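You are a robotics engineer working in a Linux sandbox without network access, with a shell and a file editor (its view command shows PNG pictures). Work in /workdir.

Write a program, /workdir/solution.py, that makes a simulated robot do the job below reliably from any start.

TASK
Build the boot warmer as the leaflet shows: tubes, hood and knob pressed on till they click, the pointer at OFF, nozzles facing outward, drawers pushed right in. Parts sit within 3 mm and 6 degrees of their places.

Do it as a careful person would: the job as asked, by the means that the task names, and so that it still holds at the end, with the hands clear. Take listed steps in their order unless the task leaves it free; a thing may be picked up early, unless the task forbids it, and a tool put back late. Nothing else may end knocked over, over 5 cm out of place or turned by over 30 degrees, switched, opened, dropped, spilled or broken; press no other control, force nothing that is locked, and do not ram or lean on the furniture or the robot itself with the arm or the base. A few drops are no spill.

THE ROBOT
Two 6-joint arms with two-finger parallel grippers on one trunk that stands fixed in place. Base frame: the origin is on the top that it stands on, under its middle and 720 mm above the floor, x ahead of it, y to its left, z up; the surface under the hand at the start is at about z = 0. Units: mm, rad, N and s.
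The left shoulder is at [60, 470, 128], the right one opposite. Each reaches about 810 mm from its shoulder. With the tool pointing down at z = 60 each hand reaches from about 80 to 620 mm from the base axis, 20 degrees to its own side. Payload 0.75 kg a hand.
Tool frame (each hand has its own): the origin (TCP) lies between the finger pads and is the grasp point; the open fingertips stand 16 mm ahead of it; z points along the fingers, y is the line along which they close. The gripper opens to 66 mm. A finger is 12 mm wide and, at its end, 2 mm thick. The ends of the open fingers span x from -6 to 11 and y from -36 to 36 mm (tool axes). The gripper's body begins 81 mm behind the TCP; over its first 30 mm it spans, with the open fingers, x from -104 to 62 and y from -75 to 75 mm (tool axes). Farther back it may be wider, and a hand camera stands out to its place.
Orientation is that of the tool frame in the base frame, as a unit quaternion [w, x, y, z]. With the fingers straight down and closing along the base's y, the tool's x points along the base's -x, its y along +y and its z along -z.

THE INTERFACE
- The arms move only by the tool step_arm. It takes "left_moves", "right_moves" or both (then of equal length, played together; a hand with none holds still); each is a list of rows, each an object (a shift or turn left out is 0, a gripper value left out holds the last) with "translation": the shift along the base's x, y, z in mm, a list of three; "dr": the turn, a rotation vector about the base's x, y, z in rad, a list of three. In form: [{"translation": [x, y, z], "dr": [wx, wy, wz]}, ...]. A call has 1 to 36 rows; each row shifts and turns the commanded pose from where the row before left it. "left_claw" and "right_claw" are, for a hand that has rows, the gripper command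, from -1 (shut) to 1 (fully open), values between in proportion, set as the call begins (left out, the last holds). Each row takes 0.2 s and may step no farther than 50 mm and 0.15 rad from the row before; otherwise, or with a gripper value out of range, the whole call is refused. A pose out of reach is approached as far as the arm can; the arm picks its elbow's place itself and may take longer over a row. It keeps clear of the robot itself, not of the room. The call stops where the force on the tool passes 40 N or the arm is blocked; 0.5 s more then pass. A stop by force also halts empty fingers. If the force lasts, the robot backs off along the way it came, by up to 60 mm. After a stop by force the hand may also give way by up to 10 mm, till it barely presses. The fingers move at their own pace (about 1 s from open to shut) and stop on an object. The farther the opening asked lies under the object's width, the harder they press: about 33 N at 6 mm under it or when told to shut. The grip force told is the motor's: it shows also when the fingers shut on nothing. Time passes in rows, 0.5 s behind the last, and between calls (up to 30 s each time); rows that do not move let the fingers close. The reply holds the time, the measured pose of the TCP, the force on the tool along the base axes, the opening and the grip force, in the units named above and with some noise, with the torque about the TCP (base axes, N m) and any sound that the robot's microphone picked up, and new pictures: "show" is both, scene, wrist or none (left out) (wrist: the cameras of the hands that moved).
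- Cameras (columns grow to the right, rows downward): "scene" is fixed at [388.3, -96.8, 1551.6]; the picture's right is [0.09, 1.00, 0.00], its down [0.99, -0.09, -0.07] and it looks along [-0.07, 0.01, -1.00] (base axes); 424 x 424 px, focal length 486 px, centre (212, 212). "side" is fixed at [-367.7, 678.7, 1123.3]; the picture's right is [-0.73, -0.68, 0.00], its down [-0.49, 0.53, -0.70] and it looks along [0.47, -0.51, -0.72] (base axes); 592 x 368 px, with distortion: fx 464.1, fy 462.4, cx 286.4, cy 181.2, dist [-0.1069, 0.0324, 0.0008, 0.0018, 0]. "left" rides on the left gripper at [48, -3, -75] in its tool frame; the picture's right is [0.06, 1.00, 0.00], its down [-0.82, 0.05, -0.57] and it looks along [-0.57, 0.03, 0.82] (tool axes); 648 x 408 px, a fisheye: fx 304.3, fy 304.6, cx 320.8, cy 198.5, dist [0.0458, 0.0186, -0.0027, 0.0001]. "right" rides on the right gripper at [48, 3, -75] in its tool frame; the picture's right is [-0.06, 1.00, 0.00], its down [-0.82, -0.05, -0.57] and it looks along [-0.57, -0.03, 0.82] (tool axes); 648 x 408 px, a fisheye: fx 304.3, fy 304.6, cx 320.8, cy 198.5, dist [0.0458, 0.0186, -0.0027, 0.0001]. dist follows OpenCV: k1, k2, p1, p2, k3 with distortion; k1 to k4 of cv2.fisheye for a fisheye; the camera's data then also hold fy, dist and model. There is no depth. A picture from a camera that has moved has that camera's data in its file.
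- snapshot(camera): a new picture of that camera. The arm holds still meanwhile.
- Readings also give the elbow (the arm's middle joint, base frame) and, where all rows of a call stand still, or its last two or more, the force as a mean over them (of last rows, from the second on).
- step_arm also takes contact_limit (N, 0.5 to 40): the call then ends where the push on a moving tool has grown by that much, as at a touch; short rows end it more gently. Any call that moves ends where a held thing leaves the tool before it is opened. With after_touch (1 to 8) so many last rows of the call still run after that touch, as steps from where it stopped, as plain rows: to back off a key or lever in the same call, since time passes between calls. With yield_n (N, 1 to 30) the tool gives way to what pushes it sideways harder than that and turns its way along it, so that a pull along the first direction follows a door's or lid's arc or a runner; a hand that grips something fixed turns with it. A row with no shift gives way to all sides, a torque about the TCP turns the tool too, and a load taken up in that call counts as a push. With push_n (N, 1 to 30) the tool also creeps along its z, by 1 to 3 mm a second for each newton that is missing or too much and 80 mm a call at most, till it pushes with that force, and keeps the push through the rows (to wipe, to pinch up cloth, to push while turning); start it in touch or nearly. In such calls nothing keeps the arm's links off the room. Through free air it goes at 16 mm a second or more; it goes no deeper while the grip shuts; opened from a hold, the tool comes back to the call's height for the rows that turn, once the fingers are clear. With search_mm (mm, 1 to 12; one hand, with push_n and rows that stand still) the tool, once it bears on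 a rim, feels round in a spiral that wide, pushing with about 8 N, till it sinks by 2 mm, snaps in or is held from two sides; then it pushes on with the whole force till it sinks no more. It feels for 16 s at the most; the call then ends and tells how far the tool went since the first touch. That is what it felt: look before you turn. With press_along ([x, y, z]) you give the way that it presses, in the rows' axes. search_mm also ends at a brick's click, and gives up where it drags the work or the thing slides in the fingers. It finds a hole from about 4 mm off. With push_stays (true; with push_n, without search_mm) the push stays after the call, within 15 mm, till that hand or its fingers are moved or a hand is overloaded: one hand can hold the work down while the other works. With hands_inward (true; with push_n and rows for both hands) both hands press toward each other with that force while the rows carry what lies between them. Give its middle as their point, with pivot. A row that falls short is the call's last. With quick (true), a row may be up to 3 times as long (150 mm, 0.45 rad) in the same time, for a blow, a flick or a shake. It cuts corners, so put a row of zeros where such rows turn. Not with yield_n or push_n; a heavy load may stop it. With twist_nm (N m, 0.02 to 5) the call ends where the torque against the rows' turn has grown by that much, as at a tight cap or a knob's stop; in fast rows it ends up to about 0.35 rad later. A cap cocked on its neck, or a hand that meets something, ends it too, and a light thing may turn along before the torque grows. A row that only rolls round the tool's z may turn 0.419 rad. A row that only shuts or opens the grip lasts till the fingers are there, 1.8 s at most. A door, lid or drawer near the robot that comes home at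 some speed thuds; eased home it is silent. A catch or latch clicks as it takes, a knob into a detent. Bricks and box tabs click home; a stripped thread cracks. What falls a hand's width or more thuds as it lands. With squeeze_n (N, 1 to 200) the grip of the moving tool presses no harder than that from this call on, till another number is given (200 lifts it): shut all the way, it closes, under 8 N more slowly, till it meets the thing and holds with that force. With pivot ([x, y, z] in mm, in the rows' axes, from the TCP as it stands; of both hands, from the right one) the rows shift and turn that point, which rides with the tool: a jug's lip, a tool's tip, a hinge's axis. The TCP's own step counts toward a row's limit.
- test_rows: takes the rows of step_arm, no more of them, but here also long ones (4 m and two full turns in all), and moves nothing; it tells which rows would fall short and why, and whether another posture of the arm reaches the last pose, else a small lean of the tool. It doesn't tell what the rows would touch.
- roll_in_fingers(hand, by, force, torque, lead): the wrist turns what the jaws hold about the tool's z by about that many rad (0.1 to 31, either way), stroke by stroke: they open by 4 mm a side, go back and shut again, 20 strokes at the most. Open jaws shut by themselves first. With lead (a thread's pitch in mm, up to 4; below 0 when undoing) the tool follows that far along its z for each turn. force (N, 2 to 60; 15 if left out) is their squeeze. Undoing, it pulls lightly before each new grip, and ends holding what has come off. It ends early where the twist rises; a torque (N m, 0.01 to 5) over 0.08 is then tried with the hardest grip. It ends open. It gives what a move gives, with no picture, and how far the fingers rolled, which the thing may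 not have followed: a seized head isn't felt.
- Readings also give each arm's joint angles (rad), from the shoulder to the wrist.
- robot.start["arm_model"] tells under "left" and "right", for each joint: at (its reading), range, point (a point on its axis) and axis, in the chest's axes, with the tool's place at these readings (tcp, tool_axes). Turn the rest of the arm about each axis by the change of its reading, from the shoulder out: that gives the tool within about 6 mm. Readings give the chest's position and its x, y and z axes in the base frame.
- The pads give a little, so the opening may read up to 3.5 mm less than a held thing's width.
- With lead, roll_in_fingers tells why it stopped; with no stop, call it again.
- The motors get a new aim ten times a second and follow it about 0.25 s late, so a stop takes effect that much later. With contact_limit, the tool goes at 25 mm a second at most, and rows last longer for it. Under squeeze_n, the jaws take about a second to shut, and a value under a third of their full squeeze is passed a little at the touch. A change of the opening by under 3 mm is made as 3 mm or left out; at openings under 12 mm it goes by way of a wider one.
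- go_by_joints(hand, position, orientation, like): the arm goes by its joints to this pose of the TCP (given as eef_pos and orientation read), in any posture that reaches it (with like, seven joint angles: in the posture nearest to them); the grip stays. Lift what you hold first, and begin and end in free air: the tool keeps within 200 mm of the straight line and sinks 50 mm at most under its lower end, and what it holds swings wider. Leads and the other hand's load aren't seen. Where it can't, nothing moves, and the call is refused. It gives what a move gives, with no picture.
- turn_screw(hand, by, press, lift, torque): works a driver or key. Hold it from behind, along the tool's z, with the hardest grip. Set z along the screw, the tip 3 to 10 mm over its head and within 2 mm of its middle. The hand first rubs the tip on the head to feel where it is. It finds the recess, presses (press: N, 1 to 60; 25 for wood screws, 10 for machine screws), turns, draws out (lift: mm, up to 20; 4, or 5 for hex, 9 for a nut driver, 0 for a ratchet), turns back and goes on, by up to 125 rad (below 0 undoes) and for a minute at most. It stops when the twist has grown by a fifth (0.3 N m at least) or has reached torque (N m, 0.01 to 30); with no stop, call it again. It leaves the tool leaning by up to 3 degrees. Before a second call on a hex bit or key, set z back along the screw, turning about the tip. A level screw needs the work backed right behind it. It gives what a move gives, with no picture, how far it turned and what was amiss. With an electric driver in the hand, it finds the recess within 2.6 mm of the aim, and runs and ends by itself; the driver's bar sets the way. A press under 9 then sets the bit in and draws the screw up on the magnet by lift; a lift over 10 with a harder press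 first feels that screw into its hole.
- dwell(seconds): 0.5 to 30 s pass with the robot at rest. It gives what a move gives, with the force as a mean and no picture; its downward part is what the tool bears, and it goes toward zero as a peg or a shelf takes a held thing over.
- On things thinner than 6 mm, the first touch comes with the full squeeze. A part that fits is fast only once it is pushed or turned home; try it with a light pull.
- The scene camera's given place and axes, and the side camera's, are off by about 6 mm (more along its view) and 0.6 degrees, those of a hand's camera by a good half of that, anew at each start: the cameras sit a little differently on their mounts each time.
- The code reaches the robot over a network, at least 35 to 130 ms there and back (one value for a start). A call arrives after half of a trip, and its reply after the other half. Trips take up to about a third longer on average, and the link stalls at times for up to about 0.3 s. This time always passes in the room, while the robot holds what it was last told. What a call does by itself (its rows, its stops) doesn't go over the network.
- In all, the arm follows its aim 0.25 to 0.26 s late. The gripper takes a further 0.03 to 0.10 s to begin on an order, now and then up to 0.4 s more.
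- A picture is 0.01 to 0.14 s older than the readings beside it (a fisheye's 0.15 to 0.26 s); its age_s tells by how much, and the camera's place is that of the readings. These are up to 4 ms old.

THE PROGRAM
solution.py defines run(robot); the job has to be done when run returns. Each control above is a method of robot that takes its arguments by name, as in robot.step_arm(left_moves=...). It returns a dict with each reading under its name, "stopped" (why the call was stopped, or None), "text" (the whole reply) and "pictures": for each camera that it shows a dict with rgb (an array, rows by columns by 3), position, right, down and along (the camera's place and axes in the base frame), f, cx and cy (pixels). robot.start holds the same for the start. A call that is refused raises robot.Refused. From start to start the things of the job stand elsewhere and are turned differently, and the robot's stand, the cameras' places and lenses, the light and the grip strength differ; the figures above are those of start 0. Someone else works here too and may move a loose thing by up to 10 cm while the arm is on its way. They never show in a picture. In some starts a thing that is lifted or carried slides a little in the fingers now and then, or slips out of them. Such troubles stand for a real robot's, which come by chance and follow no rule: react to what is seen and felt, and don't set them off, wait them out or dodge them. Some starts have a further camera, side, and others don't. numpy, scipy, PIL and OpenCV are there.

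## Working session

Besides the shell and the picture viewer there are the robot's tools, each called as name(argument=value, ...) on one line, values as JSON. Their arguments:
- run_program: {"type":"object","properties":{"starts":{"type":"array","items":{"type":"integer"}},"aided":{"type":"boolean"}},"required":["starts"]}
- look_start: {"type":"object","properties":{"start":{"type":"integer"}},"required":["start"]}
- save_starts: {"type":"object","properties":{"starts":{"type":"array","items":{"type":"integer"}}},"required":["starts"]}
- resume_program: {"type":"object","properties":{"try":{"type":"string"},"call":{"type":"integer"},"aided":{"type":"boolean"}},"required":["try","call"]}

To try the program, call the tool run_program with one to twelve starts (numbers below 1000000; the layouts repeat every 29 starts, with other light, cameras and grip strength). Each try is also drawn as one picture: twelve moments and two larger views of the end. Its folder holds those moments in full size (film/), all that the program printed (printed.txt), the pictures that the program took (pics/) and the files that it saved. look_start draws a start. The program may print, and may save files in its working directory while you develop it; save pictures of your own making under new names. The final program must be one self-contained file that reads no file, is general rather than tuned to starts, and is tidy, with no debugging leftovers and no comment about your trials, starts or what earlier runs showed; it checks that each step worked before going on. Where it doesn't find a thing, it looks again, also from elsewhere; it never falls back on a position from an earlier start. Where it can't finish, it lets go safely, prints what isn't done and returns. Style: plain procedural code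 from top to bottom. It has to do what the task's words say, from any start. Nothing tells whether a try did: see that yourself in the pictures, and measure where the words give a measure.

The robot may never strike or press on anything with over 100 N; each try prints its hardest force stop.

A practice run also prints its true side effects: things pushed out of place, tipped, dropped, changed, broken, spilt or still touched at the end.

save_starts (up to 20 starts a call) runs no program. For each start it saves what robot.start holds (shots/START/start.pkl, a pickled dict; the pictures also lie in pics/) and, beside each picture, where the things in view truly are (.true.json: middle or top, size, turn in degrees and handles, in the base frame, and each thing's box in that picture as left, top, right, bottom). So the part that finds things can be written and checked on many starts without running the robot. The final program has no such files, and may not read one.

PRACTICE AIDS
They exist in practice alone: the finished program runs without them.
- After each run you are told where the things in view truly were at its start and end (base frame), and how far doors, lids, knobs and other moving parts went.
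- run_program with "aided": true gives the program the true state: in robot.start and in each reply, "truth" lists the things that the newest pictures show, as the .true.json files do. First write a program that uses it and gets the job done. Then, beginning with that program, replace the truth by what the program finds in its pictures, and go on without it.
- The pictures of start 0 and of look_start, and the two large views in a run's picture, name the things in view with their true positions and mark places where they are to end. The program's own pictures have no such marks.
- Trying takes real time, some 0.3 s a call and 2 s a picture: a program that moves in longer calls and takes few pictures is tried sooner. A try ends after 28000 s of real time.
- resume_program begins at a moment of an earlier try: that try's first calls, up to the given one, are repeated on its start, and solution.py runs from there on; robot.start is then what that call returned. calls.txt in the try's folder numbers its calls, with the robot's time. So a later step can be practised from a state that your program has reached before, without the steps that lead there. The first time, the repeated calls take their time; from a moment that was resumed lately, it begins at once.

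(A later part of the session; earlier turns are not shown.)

```bash
cd /workdir && cat src/40_things.py
```

```text
# ---------------------------------------------------------------- the things

BOARD_TOP, BASE_TOP, WELL_TOP, HOLDER_TOP, SPIGOT = 9.0, 79.0, 83.0, 27.0, 16.0
SOCKETS = grid([43, -43], [95, -95])
SLOTS = [3.0, 41.0]
SPINDLE = np.array([-46.0, 0])
HOOD_ENTERED = 2.8
NOZZLE_HOLDERS = grid([78], [215, 295, -215, -295])
TUBE_HOLDERS = grid([105, 30], [385, -385])
SPINS = about(2, np.arange(24) * 15 * DEG)


def board_skins():
    skins = [block([-145, -420, 0], [145, 420, BOARD_TOP], "wood")]
    for places, outer, inner in ((NOZZLE_HOLDERS, 18.1, 13.15), (TUBE_HOLDERS, 18.8, 13.9)):
        profile = [(outer, BOARD_TOP), (outer, HOLDER_TOP), (inner, HOLDER_TOP), (inner, BOARD_TOP + 0.5)]
        skins += [lathe(profile, "wood", at, 16) for at in places]
    return skins


def base_skins():
    return [loft([rectangle(80, 130, z, corner=15) for z in (BOARD_TOP, BASE_TOP - 0.4)], "dark"),
            lathe([(3, BASE_TOP), (3, 89)], "dark", SPINDLE, 8), block([-14, -25.5, BASE_TOP], [58, 25.5, WELL_TOP], "dark"),
            *[patch([circle(radius, BASE_TOP, at) for radius in (19.5, 14)], ["dark", "ring", "black"]) for at in SOCKETS]]


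def tube_shape(length):
    profile = [(11.55, -SPIGOT), (13.15, -13.5), (13.15, 0), (18.8, 0), (18.8, 5), (15.5, 5), (15.5, length),
               (13.05, length), (13.05, length - 30)]
    return shape(lathe(profile, ["dark"] * 8 + ["black"] * 2))


def bend(t):
    """The pose and the radii of a section through a nozzle's bend, from t = 0 at the collar to t = 1 at the outlet."""
    knots = np.array([[0, 0, 13.4], [0, 0, 35.05], [20.4, 0, 43.5], [45.35, 0, 48.05]])
    radii = np.array([[15.77, 15.77, 0], [14.51, 13.85, 0], [14.84, 14.41, 0], [11.54, 11.95, 0]])
    blend = np.array([(1 - t) ** 3, 3 * t * (1 - t) ** 2, 3 * t * t * (1 - t), t ** 3])
    heading = np.array([(1 - t) ** 2, 2 * t * (1 - t), t * t]) @ np.diff(knots, axis=0)
    return frame(blend @ knots, heading, Y), blend @ radii


def nozzle_shape():
    """A spigot and a collar along z, and a bend that opens toward x."""
    rings = [circle(*step) for step in [(10.8, -15.85), (12.65, -13), (12.65, 0), (16.35, 0), (16.35, 13.4)]]
    rings += [apply(T, circle(1, 0) * radii) for T, radii in map(bend, np.linspace(0, 1, 11))]
    rings.append(0.85 * rings[-1] + 0.15 * apply(bend(1)[0], 3 * Z))
    return shape(loft(rings, ["orange"] * len(rings) + ["black"]))


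def drawer_shape():
    """A tray with its front plate and handle toward x."""
    tray = [rectangle(34.7 - wall, 28.7 - wall, z, (-13.35, 0)) for wall, z in [(0, 0.75), (0, 17.8), (3.2, 17.8), (3.2, 4.3)]]
    return shape(loft(tray, "blue"), block([21.35, -32.6, 0.1], [25.05, 32.6, 25.2], "blue"),
                 block([24.6, -6.65, 1.45], [48.7, 6.65, 24.9], "blue"))


def hood_shape():
    shell = [rectangle(28.6 - wall, 38.9 - wall, z) for wall, z in [(2.5, 28), (2.5, 0), (0, 0), (0, 31.1)]]
    vents = [patch([rectangle(19.8, 1.97, 31.15, (0, 7.87 * (k - 3.5)))], ["grey", "black"]) for k in range(8)]
    return shape(loft(shell, "grey"), *vents)


def knob_shape():
    """A fluted grip; the pointer lies along x."""
    flutes = circle(1, 0, n=32) * np.tile([[14.42], [14.8]], (16, 1))
    return shape(loft([flutes, flutes + 14 * Z, 0.91 * flutes + 18 * Z], "red"),
                 patch([rectangle(6.72, 1.42, 18.2, (6.72, 0))], ["red", "white"]))


def cartridge_shape():
    faces = [frame([0, 10.05 * side, 23.75], side * Y, Z) for side in (1, -1)]
    return shape(loft([rectangle(21, 8, 0), rectangle(23, 10, 2), rectangle(23, 10, 44)], "white"),
                 *[patch([rectangle(18.5, 14.3, 0)], ["white", "black"], face) for face in faces])


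def grips(point, across, width, leans, cost=0.0, turns=SPINS[:1], depth=9, firm=True):
    """Tool poses that pinch a point of a part depth behind the fingertips, from above it or leaning by so many degrees.

    A grip that is not firm will do to move the part, but not to fit it.
    """
    found = []
    for turn in turns:
        for lean in leans:
            for side in (1, -1):
                T = turn @ frame(point, rot(across * lean * DEG) @ -Z, side * across) @ pose([-3, 0, depth - 15])
                found.append(Record(T=T, width=width, firm=firm, cost=cost + (angle(T[:3, 2], -Z) / (90 * DEG)) ** 2))
    return found


def blindness(model, few, hold):
    """The cost of a grip in which the hand's camera cannot well tell where the part's foot is."""
    view = Record(colour=np.zeros((408, 648)), lens=HAND_LENS, camera=HAND_CAMERA, covers=finger_covers(np.eye(4), hold.width))
    T, eye = invert(hold.T), HAND_CAMERA[:3, 3]
    line = outline(model, T, view, 8)
    rims = line.outer != line.inner
    points, pixels = apply(T, line.points[rims]), line.pixels[rims]
    planes = unit(np.cross(rays(HAND_LENS, pixels), rays(HAND_LENS, pixels + line.tangent[rims]))) @ HAND_CAMERA[:3, :3].T
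    slopes, far = np.hstack([np.cross(points - PINCH, planes), planes]), norm(points - eye)
    weights = 0.27 * np.minimum(far / 80, 1) / (0.09 + (far / HAND_LENS["f"]) ** 2)
    doubt = invert(slopes.T * weights @ slopes + np.diag(1 / np.square([0.08, 0.1, 0.08, 3, 1, 3])))
    lever = np.hstack([np.cross(np.eye(3), T[:3, 3] - PINCH).T, np.eye(3)])
    x, _, z = T[:3, 3] - eye
    return (1.2 * ramp(np.sqrt(np.trace(lever @ doubt @ lever.T)), 0.8, 2.2) + 2 * ramp(np.arctan2(x, z), -0.12, 0.05)
            + 4 * ramp(norm(apply(T, few) - eye).min(), 50, 25))


def make_kind(name, model, paint, alike, stands, lies, holds, slips=()):
    """Describes a kind of part.

    alike lists the turns that leave it the same, and slips the moves that leave it nearly so. stands are the directions
    that point up when it is put down safely, lies those that can point up otherwise, and holds the ways to grip it.
    """
    (points, faces), few = scatter(model, 3), scatter(model, 7)[0]
    corners, tree = model.quads.reshape(-1, 3), cKDTree(scatter(model, 1.5)[0])
    holds = [hold for hold in holds if all(
        tree.query(apply(hold.T, group), distance_upper_bound=room)[0].min() > room
        for group, room in ((hand_points(hold.width + 5.5), 1.6), (BODY_POINTS, 12)))]
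    return Record(name=name, model=model, paint=paint, alike=alike, slips=slips, stands=unit(np.array(stands)),
                  rests=unit(np.array([*stands, *lies])), points=points, normals=model.normals[faces], few=few,
                  hull=corners[ConvexHull(corners).vertices], middle=(corners.min(0) + corners.max(0)) / 2,
                  grips=np.array([hold.T for hold in holds]), widths=np.array([hold.width for hold in holds]),
                  firm=np.array([hold.firm for hold in holds]),
                  costs=np.array([hold.cost + blindness(model, few, hold) for hold in holds]))


def tube_kind(name, length):
    holds = [hold for z in np.arange(length - 12, 25, -13)
             for hold in grips(z * Z, Y, 31, [0, 15, 30, 45, 55, 65, 75, 90], z / 200)]
    holds += [hold for z in np.arange(length - 15, 25, -20) for hold in grips(z * Z, Y, 31, [65, 78, 90], z / 200 + 0.8, depth=4.5)]
    return make_kind(name, tube_shape(length), "dark", SPINS, [X + 3.3 / length * Z], [Z], holds)


def nozzle_grips():
    holds = grips(np.array([2.0, 0, 24]), Y, 29.5, [-30, -15, 0, 15, 30])
    for depth, extra in ((9, 0), (4.5, 0.8)):
        holds += grips(10.5 * Z, Y, 32.7, [30, 45, 60, 75, 90, 105], 0.3 + extra, SPINS, depth)
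        for t, cost in ((0.2, 0.2), (0.45, 0.4), (0.7, 2.0)):
            T, radii = bend(t)
            holds += grips(np.zeros(3), Y, radii.sum(), [30, 45, 60, 75, 90, 110, 130], cost + extra, T @ SPINS[::2], depth)
    return holds


def seat(kind, place, yaw, out, price=0.0):
    """A part's place on the base, which it leaves by the shift out; of two seats, the one with the lower price comes first."""
    return Record(kind=kind, T=pose(place, yaw * DEG * Z), out=out, price=price, clicks=kind in (HOOD, KNOB, *TUBES),
                  part=None, fast=False, misfit=0, mended=0)


def leaflet_steps():
    """The seats that each step of the leaflet fills."""
    return [[seat(DRAWER, [0, 108.65 * side, 17.2], 90 * side, 69.5 * side * Y) for side in (1, -1)],
            [seat(CARTRIDGE, [x, 0, 59], 90, 24 * Z) for x in SLOTS],
            [seat(HOOD, [22, 0, BASE_TOP], 90, 24 * Z)],
            [seat(KNOB, [*SPINDLE, 79.5], 90, 10 * Z)],
            [seat(LONG_TUBE, [*at, BASE_TOP], 0, SPIGOT * Z) for at in SOCKETS[:2]],
            [seat(SHORT_TUBE, [*at, BASE_TOP], 0, SPIGOT * Z) for at in SOCKETS[2:]],
            [seat(NOZZLE, [x, y, BASE_TOP + (140 if x > 0 else 80)], 90 * np.sign(y), SPIGOT * Z, 0.4 * (x > 0)) for x, y in SOCKETS]]


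BOARD, BASE, FIXTURE = shape(*board_skins()), shape(*base_skins()), shape(*board_skins(), *base_skins())
FIXTURE_POINTS = scatter(FIXTURE, 12)[0]
EVERY_WAY = np.r_[np.arange(-165, 181, 15), np.outer([1, -1], [38, 52, 128, 142]).ravel()]
LONG_TUBE, SHORT_TUBE = TUBES = tube_kind("long tube", 140), tube_kind("short tube", 80)
NOZZLE = make_kind("nozzle", nozzle_shape(), "orange", SPINS[:1], [[x, y * side, z] for x, y, z in ((-0.1, 1, 0), (0.6, 0.68, -0.41)) for side in (1, -1)],
                   [Z, 0.5 * Z - 0.87 * X],
                   nozzle_grips(), [pose(48 * X, turn * Y) @ pose(-48 * X) for turn in (0.15, -0.15)])
DRAWER = make_kind("drawer", drawer_shape(), "blue", SPINS[:1], [Z], [-Z, X], grips(np.array([38.0, 0, 14]), Y, 13.3, EVERY_WAY)
                   + [hold for x in (-34, -14, 4) for hold in grips(np.array([x, 0, 12.0]), Y, 57.4, [*range(-45, 46, 15), -142, -128, 128, 142, 180], 2.5, depth=7, firm=False)])
HOOD = make_kind("hood", hood_shape(), "grey", SPINS[::12], [Z, Y], [-Z, X],
                 [hold for y, cost in ((0, 0), (14, 0.5), (-14, 0.5), (29, 2.5), (-29, 2.5))
                  for hold in grips(np.array([0, y, 20.0]), X, 57.2, EVERY_WAY, cost, firm=cost < 1)],
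                 [pose(7.87 * Y), pose(-7.87 * Y)])
KNOB = make_kind("knob", knob_shape(), "red", SPINS[:1], [Z], [-Z, X],
                 grips(12.5 * Z, Y, 29.5, [0, 15, 30], 0, SPINS) + grips(12.5 * Z, Y, 29.5, [0, 15, 30, 38, 45], 0.3, SPINS, 6)
                 + grips(9 * Z, Y, 29.5, [52, 90, 128, 142, 170], 1, SPINS[::2], 5, False))
CARTRIDGE = make_kind("cartridge", cartridge_shape(), "white", SPINS[::12], [Z, Y], [X, -Z],
                      grips(36 * Z, Y, 20, EVERY_WAY) + grips(36 * Z, X, 46, EVERY_WAY, 0.3)
                      + [hold for z in (37, 23, 10) for side in (1, -1)
                         for hold in grips([0, -4 * side, z], X, 46, side * np.r_[15:121:15, 38, 52], 0.4 + (37 - z) / 30)], [pose(z * Z, np.pi * Y) for z in (44, 47.5)])
KINDS = [(NOZZLE, 4), (DRAWER, 2), (KNOB, 1), (LONG_TUBE, 2), (SHORT_TUBE, 2), (HOOD, 1), (CARTRIDGE, 2)]
```

```bash
cd /workdir && cat src/80_handle.py
```

```text
# ---------------------------------------------------------------- handling the parts

SLIPS = [pose([x, 0, z], turn * Y) for x, z, turn in grid(np.arange(-8, 9, 4), np.arange(-15, 11, 5), np.arange(-2, 3) * 0.22)]
PECKS = sorted(grid(*[1.5 * np.arange(-2, 3)] * 2), key=lambda offset: norm(offset * [1, 1.1]))[:21]


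def is_holding(arm):
    return arm.held is not None and arm.opening > 0.6 * arm.held.width


def held_pose(arm):
    return tool_pose(arm) @ arm.held.in_hand


def sight_held(work, arm, view):
    """Measures how the held part lies in the fingers; if it fits worse than before, tries the ways it may have slipped."""
    def apart(a, b):
        return norm(apply(a, part.kind.hull) - apply(b, part.kind.hull)).mean()

    def from_pose(start, reaches, spacing=3):
        found = fit(part.kind.model, start, [view], [0.02, 0.04, 0.02, 1, 0.6, 1], reaches, pinch, spacing=spacing)
        found.gain -= 0.005 * (found.length + 200) * apart(found.T, T)
        return found

    def refined(slipped):
        starts = []
        for tried in sorted((from_pose(start, (16, 10, 5), 9) for start in slipped), key=lambda tried: -tried.gain):
            if len(starts) < 8 and all(apart(tried.T, start) > 1.2 for start in starts):
                starts.append(tried.T)
        return [from_pose(start, fine) for start in starts]

    if not is_holding(arm):
        raise Trouble("it has slipped out")
    part, pinch, fine = arm.held, view.tool @ pose(PINCH), (5, 3.5, 2.5, 2)
    T = view.tool @ part.in_hand
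    found = likeliest([from_pose(T, fine), from_pose(T, (14, 9, *fine))], 0.02)
    if not 0 < 0.9 * part.met_in_hand < found.met or norm(found.moved * [30, 30, 30, 1, 1, 1]) > 1.5:
        centred = pose(-PINCH - Y * apply(part.in_hand, part.pinched)[1]) @ part.in_hand
        found = likeliest([found, *refined(pinch @ slip @ centred for slip in SLIPS)], 0.03)
        if found.met < 0.55:
            tilt = 0.1 if part.kind is NOZZLE else 0.03
            jolts = work.dice.normal(0, [tilt, 0.08, tilt, 2, 1, 2], (40, 6))
            found = likeliest([found, *refined(pinch @ twist(jolt) @ invert(pinch) @ found.T for jolt in jolts)], 0.03)
    note("   held", "%.2f" % found.met, int(found.gain), six(pose(-PINCH) @ invert(view.tool) @ found.T @ invert(part.in_hand) @ pose(PINCH)), "open", arm.opening, off(part.kind, found.T))  #D
    keep(view, part.kind, found.T)  #D
    if found.met > max(0.25, 0.65 * part.met_in_hand):
        part.in_hand, part.met_in_hand = invert(view.tool) @ found.T, found.met
    part.T = view.tool @ part.in_hand


def sight_support(work, views, place):
    """Measures the base or the board where a berth lies on it; returns the berth's pose as these views see it."""
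    on_base = place.seat or place.T[2, 3] > BASE_TOP - 10
    if not (on_base or place.holder):
        return place.T
    local = invert(work.base if on_base else work.board) @ place.T
    seen = (sight_base if on_base else sight_board)(work, views, place.T[:3, 3])
    if seen is None:
        raise Trouble("its place is not where it was")
    place.T = (work.base if on_base else work.board) @ local
    return seen @ local


def take(work, leg):
    """Grips a part; returns False, with the hand still open, if it lies elsewhere than the plan had it."""
    arm, part, views = leg.arm, leg.part, []
    park(work, work.arms[OTHER[arm.hand]])
    tool, part.T = leg.start.tool, part.T @ leg.start.turn
    for back in (60, 30):
        if views:
            glide(work, arm, tool @ pose(-45 * Z))
            reply = glide(work, arm, tool @ pose(-back * Z), picture=True)
        else:
            reply = travel(work, arm, solve(arm, tool @ pose(-back * Z)), leg.start.opening, picture=True)
        views.append(look(arm, reply))
        found = measure_again(work, part, views)
        if len(views) > 1:
            alone = measure_again(work, part, views[1:])
            found = alone if alone.met > found.met + 0.12 else found
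        note("   seen %.2f" % found.met, six(pose(-apply(part.T, part.kind.middle)) @ found.T @ invert(part.T) @ pose(apply(part.T, part.kind.middle))), off(part.kind, found.T))  #D
        keep(views[-1], part.kind, found.T)  #D
        tool = found.T @ part.kind.grips[leg.grip]
        change = untwist(invert(leg.start.tool) @ tool)
        elsewhere = norm(change[3:]) > 7 or norm(change[:3]) > 0.2
        if found.met < (CLEAR_FIT if elsewhere else 0.3):
            raise Trouble("it is not where it was")
        part.T = found.T
        if elsewhere:
            return False
    settle(work, arm, tool @ pose(-12 * Z), PINCH, (1.5, 1.5, 2), 3)
    if not settle(work, arm, tool, PINCH, (1.2, 1.2, 1.2), 4) and norm(tool_pose(arm)[:3, 3] - tool[:3, 3]) > 4:
        raise Trouble("the fingers do not get round it")
    part.in_hand, part.met_in_hand = invert(tool_pose(arm)) @ part.T, 0
    part.width, part.pinched = part.kind.widths[leg.grip], apply(part.kind.grips[leg.grip], PINCH)
    note("   at", six(invert(tool) @ tool_pose(arm)), arm.force)  #D
    step(work, arm, [{}] * 7, 0)
    note("   shut", arm.opening, part.width, arm.force)  #D
    if abs(arm.opening + 1 - part.width) > 4.5:
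        raise Trouble("the grip is wrong")
    arm.held = part
    return True


def lift(work, arm):
    """Raises the held part, at first in short steps that end if it sticks."""
    tool = tool_pose(arm)
    for height in (6, 12, 20):
        glide(work, arm, pose(height * Z) @ tool, 0.2)
        if arm.force[2] < -16:
            raise Trouble("it is stuck")
    sight_held(work, arm, look(arm, glide(work, arm, pose(LIFT) @ tool, picture=True)))


def distance_to(arm, T, outward):
    """How far the held part still has to go to the pose T."""
    point = apply(invert(arm.held.in_hand), PINCH)
    return (apply(tool_pose(arm), PINCH) - apply(T, point)) @ outward


def feed(work, arm, T, outward):
    """Moves the held part on toward the pose T, and a little beyond, in short steps until it bears on something."""
    aim, free, upright = distance_to(arm, T, outward), min(arm.force @ outward, 2), outward[2] > 0.5
    while aim > -9:
        aim -= 3 if not upright and (aim < 9 or aim > 60) else 5
        glide(work, arm, pose(aim * outward) @ T @ invert(arm.held.in_hand), 0.2, touching=True)
        lag = distance_to(arm, T, outward) - aim
        note("      feed %.1f lag %.1f" % (aim, lag), (held_pose(arm) - T)[:3, 3], arm.force)  #D
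        if lag > (11 if upright else 7) or (arm.force @ outward - free > 6 and lag > 1):
            break


def feel_way_in(work, arm, T, tip):
    """Rubs the held part round on the rim that it bears on; if it sinks in, rights it and moves it on."""
    before = apply(held_pose(arm), tip)
    with suppress(Trouble):
        step(work, arm, [{}], push_n=9, search_mm=3.5, press_along=[0, 0, -1])
    after = apply(held_pose(arm), tip)
    ease(work, arm)
    note("      felt", after - before, (held_pose(arm) - T)[:3, 3], six(held_pose(arm) @ invert(T))[:3])  #D
    if after[2] < before[2] - 1:
        T = pose((apply(held_pose(arm), tip) - apply(T, tip)) * [1, 1, 0]) @ T
        glide(work, arm, pose(distance_to(arm, T, Z) * Z) @ T @ invert(arm.held.in_hand), 0.1, touching=True)
        feed(work, arm, T, Z)


def push_home(work, arm, T, place, tip):
    """Pushes the held part into a berth from its mouth; returns whether it has got there."""
    def is_home(within):
        return place.seat.fast if clicks else distance_to(arm, T, outward) < within

    outward, clicks = unit(place.out), place.seat and place.seat.clicks
    upright, entered = outward[2] > 0.5, HOOD_ENTERED if arm.held.kind is HOOD else norm(place.out) - 4
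    feed(work, arm, T, outward)
    if not (place.seat or place.holder):
        ease(work, arm)
        return True
    if upright and not is_home(0) and distance_to(arm, T, outward) > entered:
        feel_way_in(work, arm, T, tip)
    for force in (12, 18, 24, 29, 33) if clicks else (12, 14, 16) if upright else (7, 8, 8):
        left = distance_to(arm, T, outward)
        if is_home(1.5) or left < -6 or (force > 12 and left > entered + 1):
            break
        give(work, arm, arm.force - force * outward)
        note("      press", force, (held_pose(arm) - T)[:3, 3], arm.force, six(held_pose(arm) @ invert(T))[:3])  #D
        if not is_home(0) and 4 < distance_to(arm, T, outward) < left - 1.5:
            feed(work, arm, T, outward)
    ease(work, arm)
    note("      eased", (held_pose(arm) - T)[:3, 3], arm.force, (10 * arm.torque).round())  #D
    return is_home(4.5)


def draw_back(work, arm, T, place):
    """Takes the held part out of a berth that it has entered; returns False if it sits fast."""
    outward = unit(place.out)
    for aim in np.arange(distance_to(arm, T, outward) + 5, norm(place.out) + 6, 5):
        glide(work, arm, pose(aim * outward) @ T @ invert(arm.held.in_hand), 0.2, touching=True)
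        if arm.force @ outward < -10 - 6 * outward[2]:
            feed(work, arm, T, outward)
            ease(work, arm)
            return False
    return True


def lowest_point(kind, T, outward):
    heights = apply(T, kind.hull) @ outward
    return kind.hull[heights < heights.min() + 1.5].mean(0)


def check_room(work, arm, T, place):
    """Makes sure that the hand can still bring the part to the pose T as it now holds it."""
    qs = solve(arm, np.array([T, pose(place.out) @ T]) @ invert(arm.held.in_hand))
    fixed, loose, _ = gaps(work, arm, qs, arm.opening, part_cloud(work, [arm.held]))
    if not within_limits(qs) or min(fixed.min(), loose.min()) < -3:
        raise Trouble("it has slipped too far in the fingers")


def put(work, arm, place, turn):
    """Brings the held part to a berth; where it strikes the rim, it tries again a little to one side."""
    part, outward, views = arm.held, unit(place.out), []
    across, tip = frame(np.zeros(3), outward, X)[:3, :2], lowest_point(part.kind, place.T @ turn, outward)
    upright = outward[2] > 0.5
    reply = travel(work, arm, solve(arm, pose(place.way + 55 * Z * (not upright)) @ place.T @ turn @ invert(part.in_hand)), picture=True)
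    for attempt, offset in enumerate([np.zeros(2), *PECKS[:5 if upright else None]]):
        views.append(look(arm, reply))
        sight_held(work, arm, views[-1])
        T = pose(across @ offset / (1 + upright)) @ sight_support(work, views[:1] + views[1:][-1:], place) @ turn
        check_room(work, arm, T, place)
        mouth = pose(place.out + 5 * outward) @ T @ invert(part.in_hand)
        if attempt:
            settle(work, arm, mouth, apply(part.in_hand, tip), 0.5 + 1.5 * np.abs(outward))
            note("   mouth", offset, apply(held_pose(arm), tip) - apply(T, tip), arm.force)  #D
            if push_home(work, arm, T, place, tip) or not draw_back(work, arm, T, place):
                return
        elif not upright:
            glide(work, arm, pose(17 * outward) @ mouth)
        reply = glide(work, arm, pose(4 * outward) @ mouth, picture=True)
    raise Trouble("it does not go in")


def straighten(work, arm, place, turn):
    """Turns and pushes the held part, which sits badly on its seat, into place."""
    part, outward = arm.held, unit(place.out)
    view = look(arm, glide(work, arm, tool_pose(arm), picture=True))
    sight_held(work, arm, view)
    T = sight_support(work, [view], place) @ turn
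    for _ in range(3):
        glide(work, arm, pose(distance_to(arm, T, outward) * outward) @ T @ invert(part.in_hand), 0.2)
    push_home(work, arm, T, place, lowest_point(part.kind, T, outward))


def let_go(work, arm, opening):
    """Opens the fingers and draws them back; returns the pictures taken on the way."""
    if is_holding(arm):
        arm.held.T = held_pose(arm)
    arm.held, tool = None, tool_pose(arm)
    step(work, arm, [{}] * 5, opening)
    glide(work, arm, tool @ pose(-12 * Z), 0.2)
    return [look(arm, glide(work, arm, tool @ pose(-back * Z), picture=True)) for back in (30, 60)]


def check_seat(work, seat, views):
    """Notes how far the part on a seat is off, in shares of what is allowed; returns False if it is not seen there."""
    part, base = seat.part, sight_base(work, views, apply(work.base, seat.T[:3, 3]))
    found = measure_again(work, part, views)
    off_seat = untwist(invert((work.base if base is None else base) @ seat.T) @ found.T)
    note("   placed", part.kind.name, "%.2f" % found.met, off_seat * [57.3, 57.3, 57.3, 1, 1, 1], off(part.kind, found.T))  #D
    keep(views[-1], part.kind, found.T)  #D
    if base is None or found.met < 0.4 or norm(off_seat[3:]) > 14:
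        return False
    part.T = work.base @ invert(base) @ found.T
    out = 0 if seat.clicks else off_seat[3:] @ seat.T[:3, :3].T @ unit(seat.out)
    seat.misfit = max(out / 3, abs(off_seat[2]) / (6 * DEG) * (part.kind in (KNOB, NOZZLE)))
    return True


def inspect(work, seats):
    """Looks at the parts on these seats, each from its own side; one that is not there counts as lost."""
    for arm in work.arms.values():
        mine = [seat for seat in seats if seat.part and (seat.T[1, 3] >= 0) == (arm.hand == "left")]
        for count in (4, 6):
            if mine:
                spots = np.array([apply(work.base @ seat.T, seat.kind.middle) + seat.out / 2 for seat in mine])
                views = list(tour(work, arm, spots, count, (170, 260)))
                mine = [seat for seat in mine if views and not check_seat(work, seat, views)]
        for seat in [seat for seat in mine if not seat.fast]:
            work.parts.remove(seat.part)
            seat.part = None


def deliver(work, arm, end):
    """Puts the held part at the end of a leg, lets go and checks where it is."""
    part, seat = arm.held, end.place.seat
    (straighten if part.seat else put)(work, arm, end.place, end.turn)
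    if seat:
        part.seat, seat.part, seat.misfit = seat, part, 0
    views = let_go(work, arm, end.opening)
    if not seat:
        found = measure_again(work, part, views)
        note("   left %.2f" % found.met, off(part.kind, found.T))  #D
        part.T = found.T
        if found.met < 0.4:
            review(work, around(part.T[:3, 3], 130), 6)
    elif seat.kind not in (HOOD, *TUBES) and (not check_seat(work, seat, views) or seat.misfit > 0.6):
        inspect(work, [seat])


def carry(work, leg):
    """Carries out one leg of a plan."""
    if take(work, leg):
        if not leg.part.seat:
            lift(work, leg.arm)
        deliver(work, leg.arm, leg.end)


def set_down(work, arm):
    """Puts the held part into a holder or on a flat place; failing that, lowers it where it is."""
    part = arm.held
    for _ in range(3):
        end = way_out(work, arm) if is_holding(arm) else None
        if end:
            try:
                deliver(work, arm, end)
            except Trouble:
                work.failures.append((arm.hand, apply(end.place.T, part.kind.middle), end.tool))
                ease(work, arm)
    if is_holding(arm):
        T = held_pose(arm)
        feed(work, arm, pose(-apply(T, part.kind.hull)[:, 2].min() * Z) @ T, Z)
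        ease(work, arm)
        let_go(work, arm, min(part.width + 14, 66))


def recover(work, leg):
    """Gets the hand free after a leg has failed, and looks where the parts now are."""
    arm, part, seat = leg.arm, leg.part, leg.end.place.seat
    end = leg.end if arm.held else leg.start
    if arm.held and seat and seat.fast:
        part.seat, seat.part = seat, part
    work.failures.append((arm.hand, apply(end.place.T, part.kind.middle), end.tool))
    ease(work, arm)
    place = apply(held_pose(arm) if arm.held else part.T, part.kind.middle)
    if is_holding(arm) and not part.seat and norm(tool_pose(arm)[:3, 3] - leg.start.tool[:3, 3]) > 15:
        set_down(work, arm)
    if arm.held and not is_holding(arm) and not part.seat:
        place = tool_pose(arm)[:3, 3]
        work.parts.remove(part)
    if min(norm((tool_pose(arm) - end.tool)[:3, 3]) for end in (leg.start, leg.end)) < 45:
        let_go(work, arm, end.opening)
    elif arm.held:
        arm.held = None
        step(work, arm, [{}] * 5, 66)
    if part.seat:
        inspect(work, [part.seat])
    elif part.kind in review(work, around(place, 150), 7):
        search_bench(work, [part.kind])
```

```bash
cd /workdir && cat src/90_main.py dev/logged.py
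```

```text
# ---------------------------------------------------------------- the job

def is_sound(seat, allowed):
    return seat.misfit <= allowed and seat.fast == seat.clicks


def fill(work, seats):
    """Does one step of the leaflet. A part that sits badly is set right on its seat or, if it sits loosely, put in anew."""
    kind, patience = seats[0].kind, 10 + 5 * len(seats)
    while patience > 0:
        patience -= 1
        crooked = next((seat for seat in seats if seat.part and not is_sound(seat, 0.7) and seat.mended < 3), None)
        if crooked:
            note("   crooked", kind.name, crooked.misfit, crooked.fast, "MEND")  #D
            crooked.mended += 1
            if kind in (CARTRIDGE, NOZZLE):
                crooked.part.seat, crooked.part, crooked = None, None, None
        free = [seat for seat in seats if not seat.part]
        parts = [part for part in work.parts if part.kind is kind and not part.seat]
        leg = None
        try:
            if crooked:
                leg = regrip(work, crooked)
            elif not free:
                return
            elif parts:
                leg = choose(work, parts, free)
            else:
                patience -= 4
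                search_bench(work, [kind])
                continue
            note("== #%d t=%.0f" % (work.robot.n, work.robot.last["time"]), leg.part.kind.name, leg.arm.hand, "cost %.1f" % leg.cost, "grip", leg.grip, "from", apply(leg.part.T, leg.part.kind.middle), "to", "MEND" if crooked else "seat" if leg.end.place.seat else "holder" if leg.end.place.holder else "flat", leg.end.place.T[:3, 3])  #D
            checkpoint(work)  #D
            carry(work, leg)
        except Trouble as trouble:
            print(f"{(leg.part.kind if leg else kind).name}: {trouble}; trying again")
            note("!! TROUBLE #%d" % work.robot.n, trouble)  #D
            with suppress(Trouble):
                if leg:
                    recover(work, leg)
                elif parts and not crooked:
                    patience -= 3
                    review(work, around(parts[0].T[:3, 3], 150), 7)
            if any(arm.held for arm in work.arms.values()):
                break
    raise Trouble(f"the {kind.name} could not be fitted")


def wind_up(work):
    """Lets go of what is held, draws the arms back and tells what is not done."""
    for arm in work.arms.values():
        with suppress(Trouble):
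            if is_holding(arm):
                set_down(work, arm)
            arm.held = None
            if work.mast is not None:
                park(work, arm)
    for seat in work.seats:
        if not (seat.part and is_sound(seat, 1)):
            print(f"not done: a {seat.kind.name} is {'not quite home' if seat.part else 'not fitted'}")


def run(robot):
    robot = Logged(robot)  #D
    steps = leaflet_steps()
    work = Record(robot=robot, arms={}, parts=[], seats=[seat for seats in steps for seat in seats], failures=[],
                  board=np.eye(4), base=np.eye(4), mast=None, unseen_height=175, dice=np.random.default_rng(0))
    robot.work = work  #D
    try:
        restore(work) or (set_up(work), take_stock(work))  #D
        #F set_up(work)
        #F take_stock(work)
        for seats in steps:
            fill(work, seats)
        note("== #%d inspect" % work.robot.n)  #D
        checkpoint(work)  #D
        inspect(work, [seat for seat in work.seats if seat.kind in (DRAWER, KNOB, NOZZLE)])
        for seats in steps:
            fill(work, seats)
    except Trouble as trouble:
        print(trouble)
        note("!! GAVE UP", trouble)  #D
    except Exception:  #D
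        note("!! CRASH", traceback.format_exc())  #D
    wind_up(work)
    finish(work)  #D


import pickle,time,traceback,os,glob,resource
np.set_printoptions(precision=1,suppress=True,linewidth=200)
STATE={}
def note(*a):
    open('out.txt','a').write(' '.join(map(str,a))+'\n')
def six(T): return untwist(T)*[57.3,57.3,57.3,1,1,1]
def off(kind,T):
    r=STATE['robot']; ts=r.truth; w=r.work
    B=[t for t in r.truth0 if 'board' in t['name']]
    if not B: return ''
    c=apply(T,kind.middle)+[*B[0]['centre'][:2],0]
    ts=[t for t in ts if kind.name.split()[-1] in t['name'] and kind.name.split()[0] in t['name']]
    if not ts: return 'truth?'
    t=min(ts,key=lambda t:norm(t['centre']-c)); return 'err%s yaw %.0f/%.0f tilt %.0f/%.0f'%(c-t['centre'],np.degrees(np.arctan2(T[1,0],T[0,0])),t['yaw'],np.degrees(np.arccos(np.clip(T[2,2],-1,1))),t['tilt'])
def keep(view,what,T):
    r=STATE['robot']; name=getattr(what,'name',None) or ('board' if what is BOARD else 'base')
    pickle.dump(dict(n=r.n,name=name,T=T,camera=view.camera,tool=view.tool,opening=view.opening,lens=view.lens,jpg=cv2.imencode('.png',np.clip(view.colour*170,0,255).astype(np.uint8))[1] if False else None,
        pic=r.pics,truth=r.truth,base=r.work.base,parts=[(p.kind.name,p.T) for p in r.work.parts]),open('keep.pkl','ab'))
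KN={k.name:k for k,n in KINDS}
def checkpoint(work):
    d=dict(n=work.robot.n,time=work.robot.last['time'],arms={h:dict(vars(a),held=None) for h,a in work.arms.items()},parts=[(p.kind.name,p.T,p.met,work.seats.index(p.seat) if p.seat else None) for p in work.parts],
        rest={k:getattr(work,k) for k in ('board','base','mast','unseen_height','failures')},seats=[(s.fast,s.misfit,s.mended) for s in work.seats],truth0=work.robot.truth0,q=[work.robot.last[h+'_eef_pos'] for h in SIDE])
    pickle.dump(d,open('check.pkl','ab'))
def loads(f):
    f=open(f,'rb')
    while True:
        try: yield pickle.load(f)
        except EOFError: return
def restore(work):
    st=work.robot.start
    if st['time']<1: return False
    best=None
    for f in sorted(glob.glob('/workdir/runs/*/check.pkl')):
        for d in loads(f):
            e=abs(d['time']-st['time'])+np.abs(np.array(d['q'])-[st[h+'_eef_pos'] for h in SIDE]).sum()
            if best is None or e<=best[0]: best=e,d,f
    e,d,f=best; note('restored',f,d['n'],e)
    work.arms={h:Record(**a) for h,a in d['arms'].items()}; vars(work).update(d['rest']); work.robot.truth0=d['truth0']; work.robot.n=d['n']
    for n,T,met,k in d['parts']:
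        p=Record(kind=KN[n],T=T,met=met,seat=None if k is None else work.seats[k]); work.parts.append(p)
        if p.seat: p.seat.part=p; p.seat.fast=p.seat.clicks
    for s,v in zip(work.seats,d.get('seats',[])): s.fast,s.misfit,s.mended=v
    take_readings(work,st); return True
def finish(work):
    r=work.robot; note('END #%d t=%.0f cpu=%.0f mem=%.0f'%(r.n,r.last['time'],time.process_time(),resource.getrusage(0).ru_maxrss/1e3),[s.kind.name for s in work.seats if not s.part])
    pickle.dump(r.log,open('log.pkl','wb'))
class Logged:
    def __init__(s,robot):
        s.robot=robot; s.start=robot.start; s.Refused=robot.Refused; s.log=[]; s.n=0; s.last=robot.start; s.pics=0; s.truth=s.truth0=robot.start.get('truth',[]); STATE['robot']=s
    def __getattr__(s,name):
        def f(**k):
            r=getattr(s.robot,name)(**k); s.n+=1; r2=dict(r)
            if 'time' in r: s.last=r
            if r.get('pictures'): s.pics+=1; s.truth=r.get('truth',[])
            if not s.truth0 or not any('board' in t['name'] for t in s.truth0): s.truth0=s.truth
            r2['pictures']={c:dict(p,rgb=None) for c,p in r.get('pictures',{}).items()}
            s.log.append((name,k,r2))
            extra=[l for l in r['text'].split('\n') if not l.startswith(('left','right','time','chest','stop','hardest','taken','scene','side','pictures')) and l.strip()]
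            if extra or r['stopped']: note('   #%d'%s.n,r['stopped'],str(extra)[:200])
            return r
        return f
```

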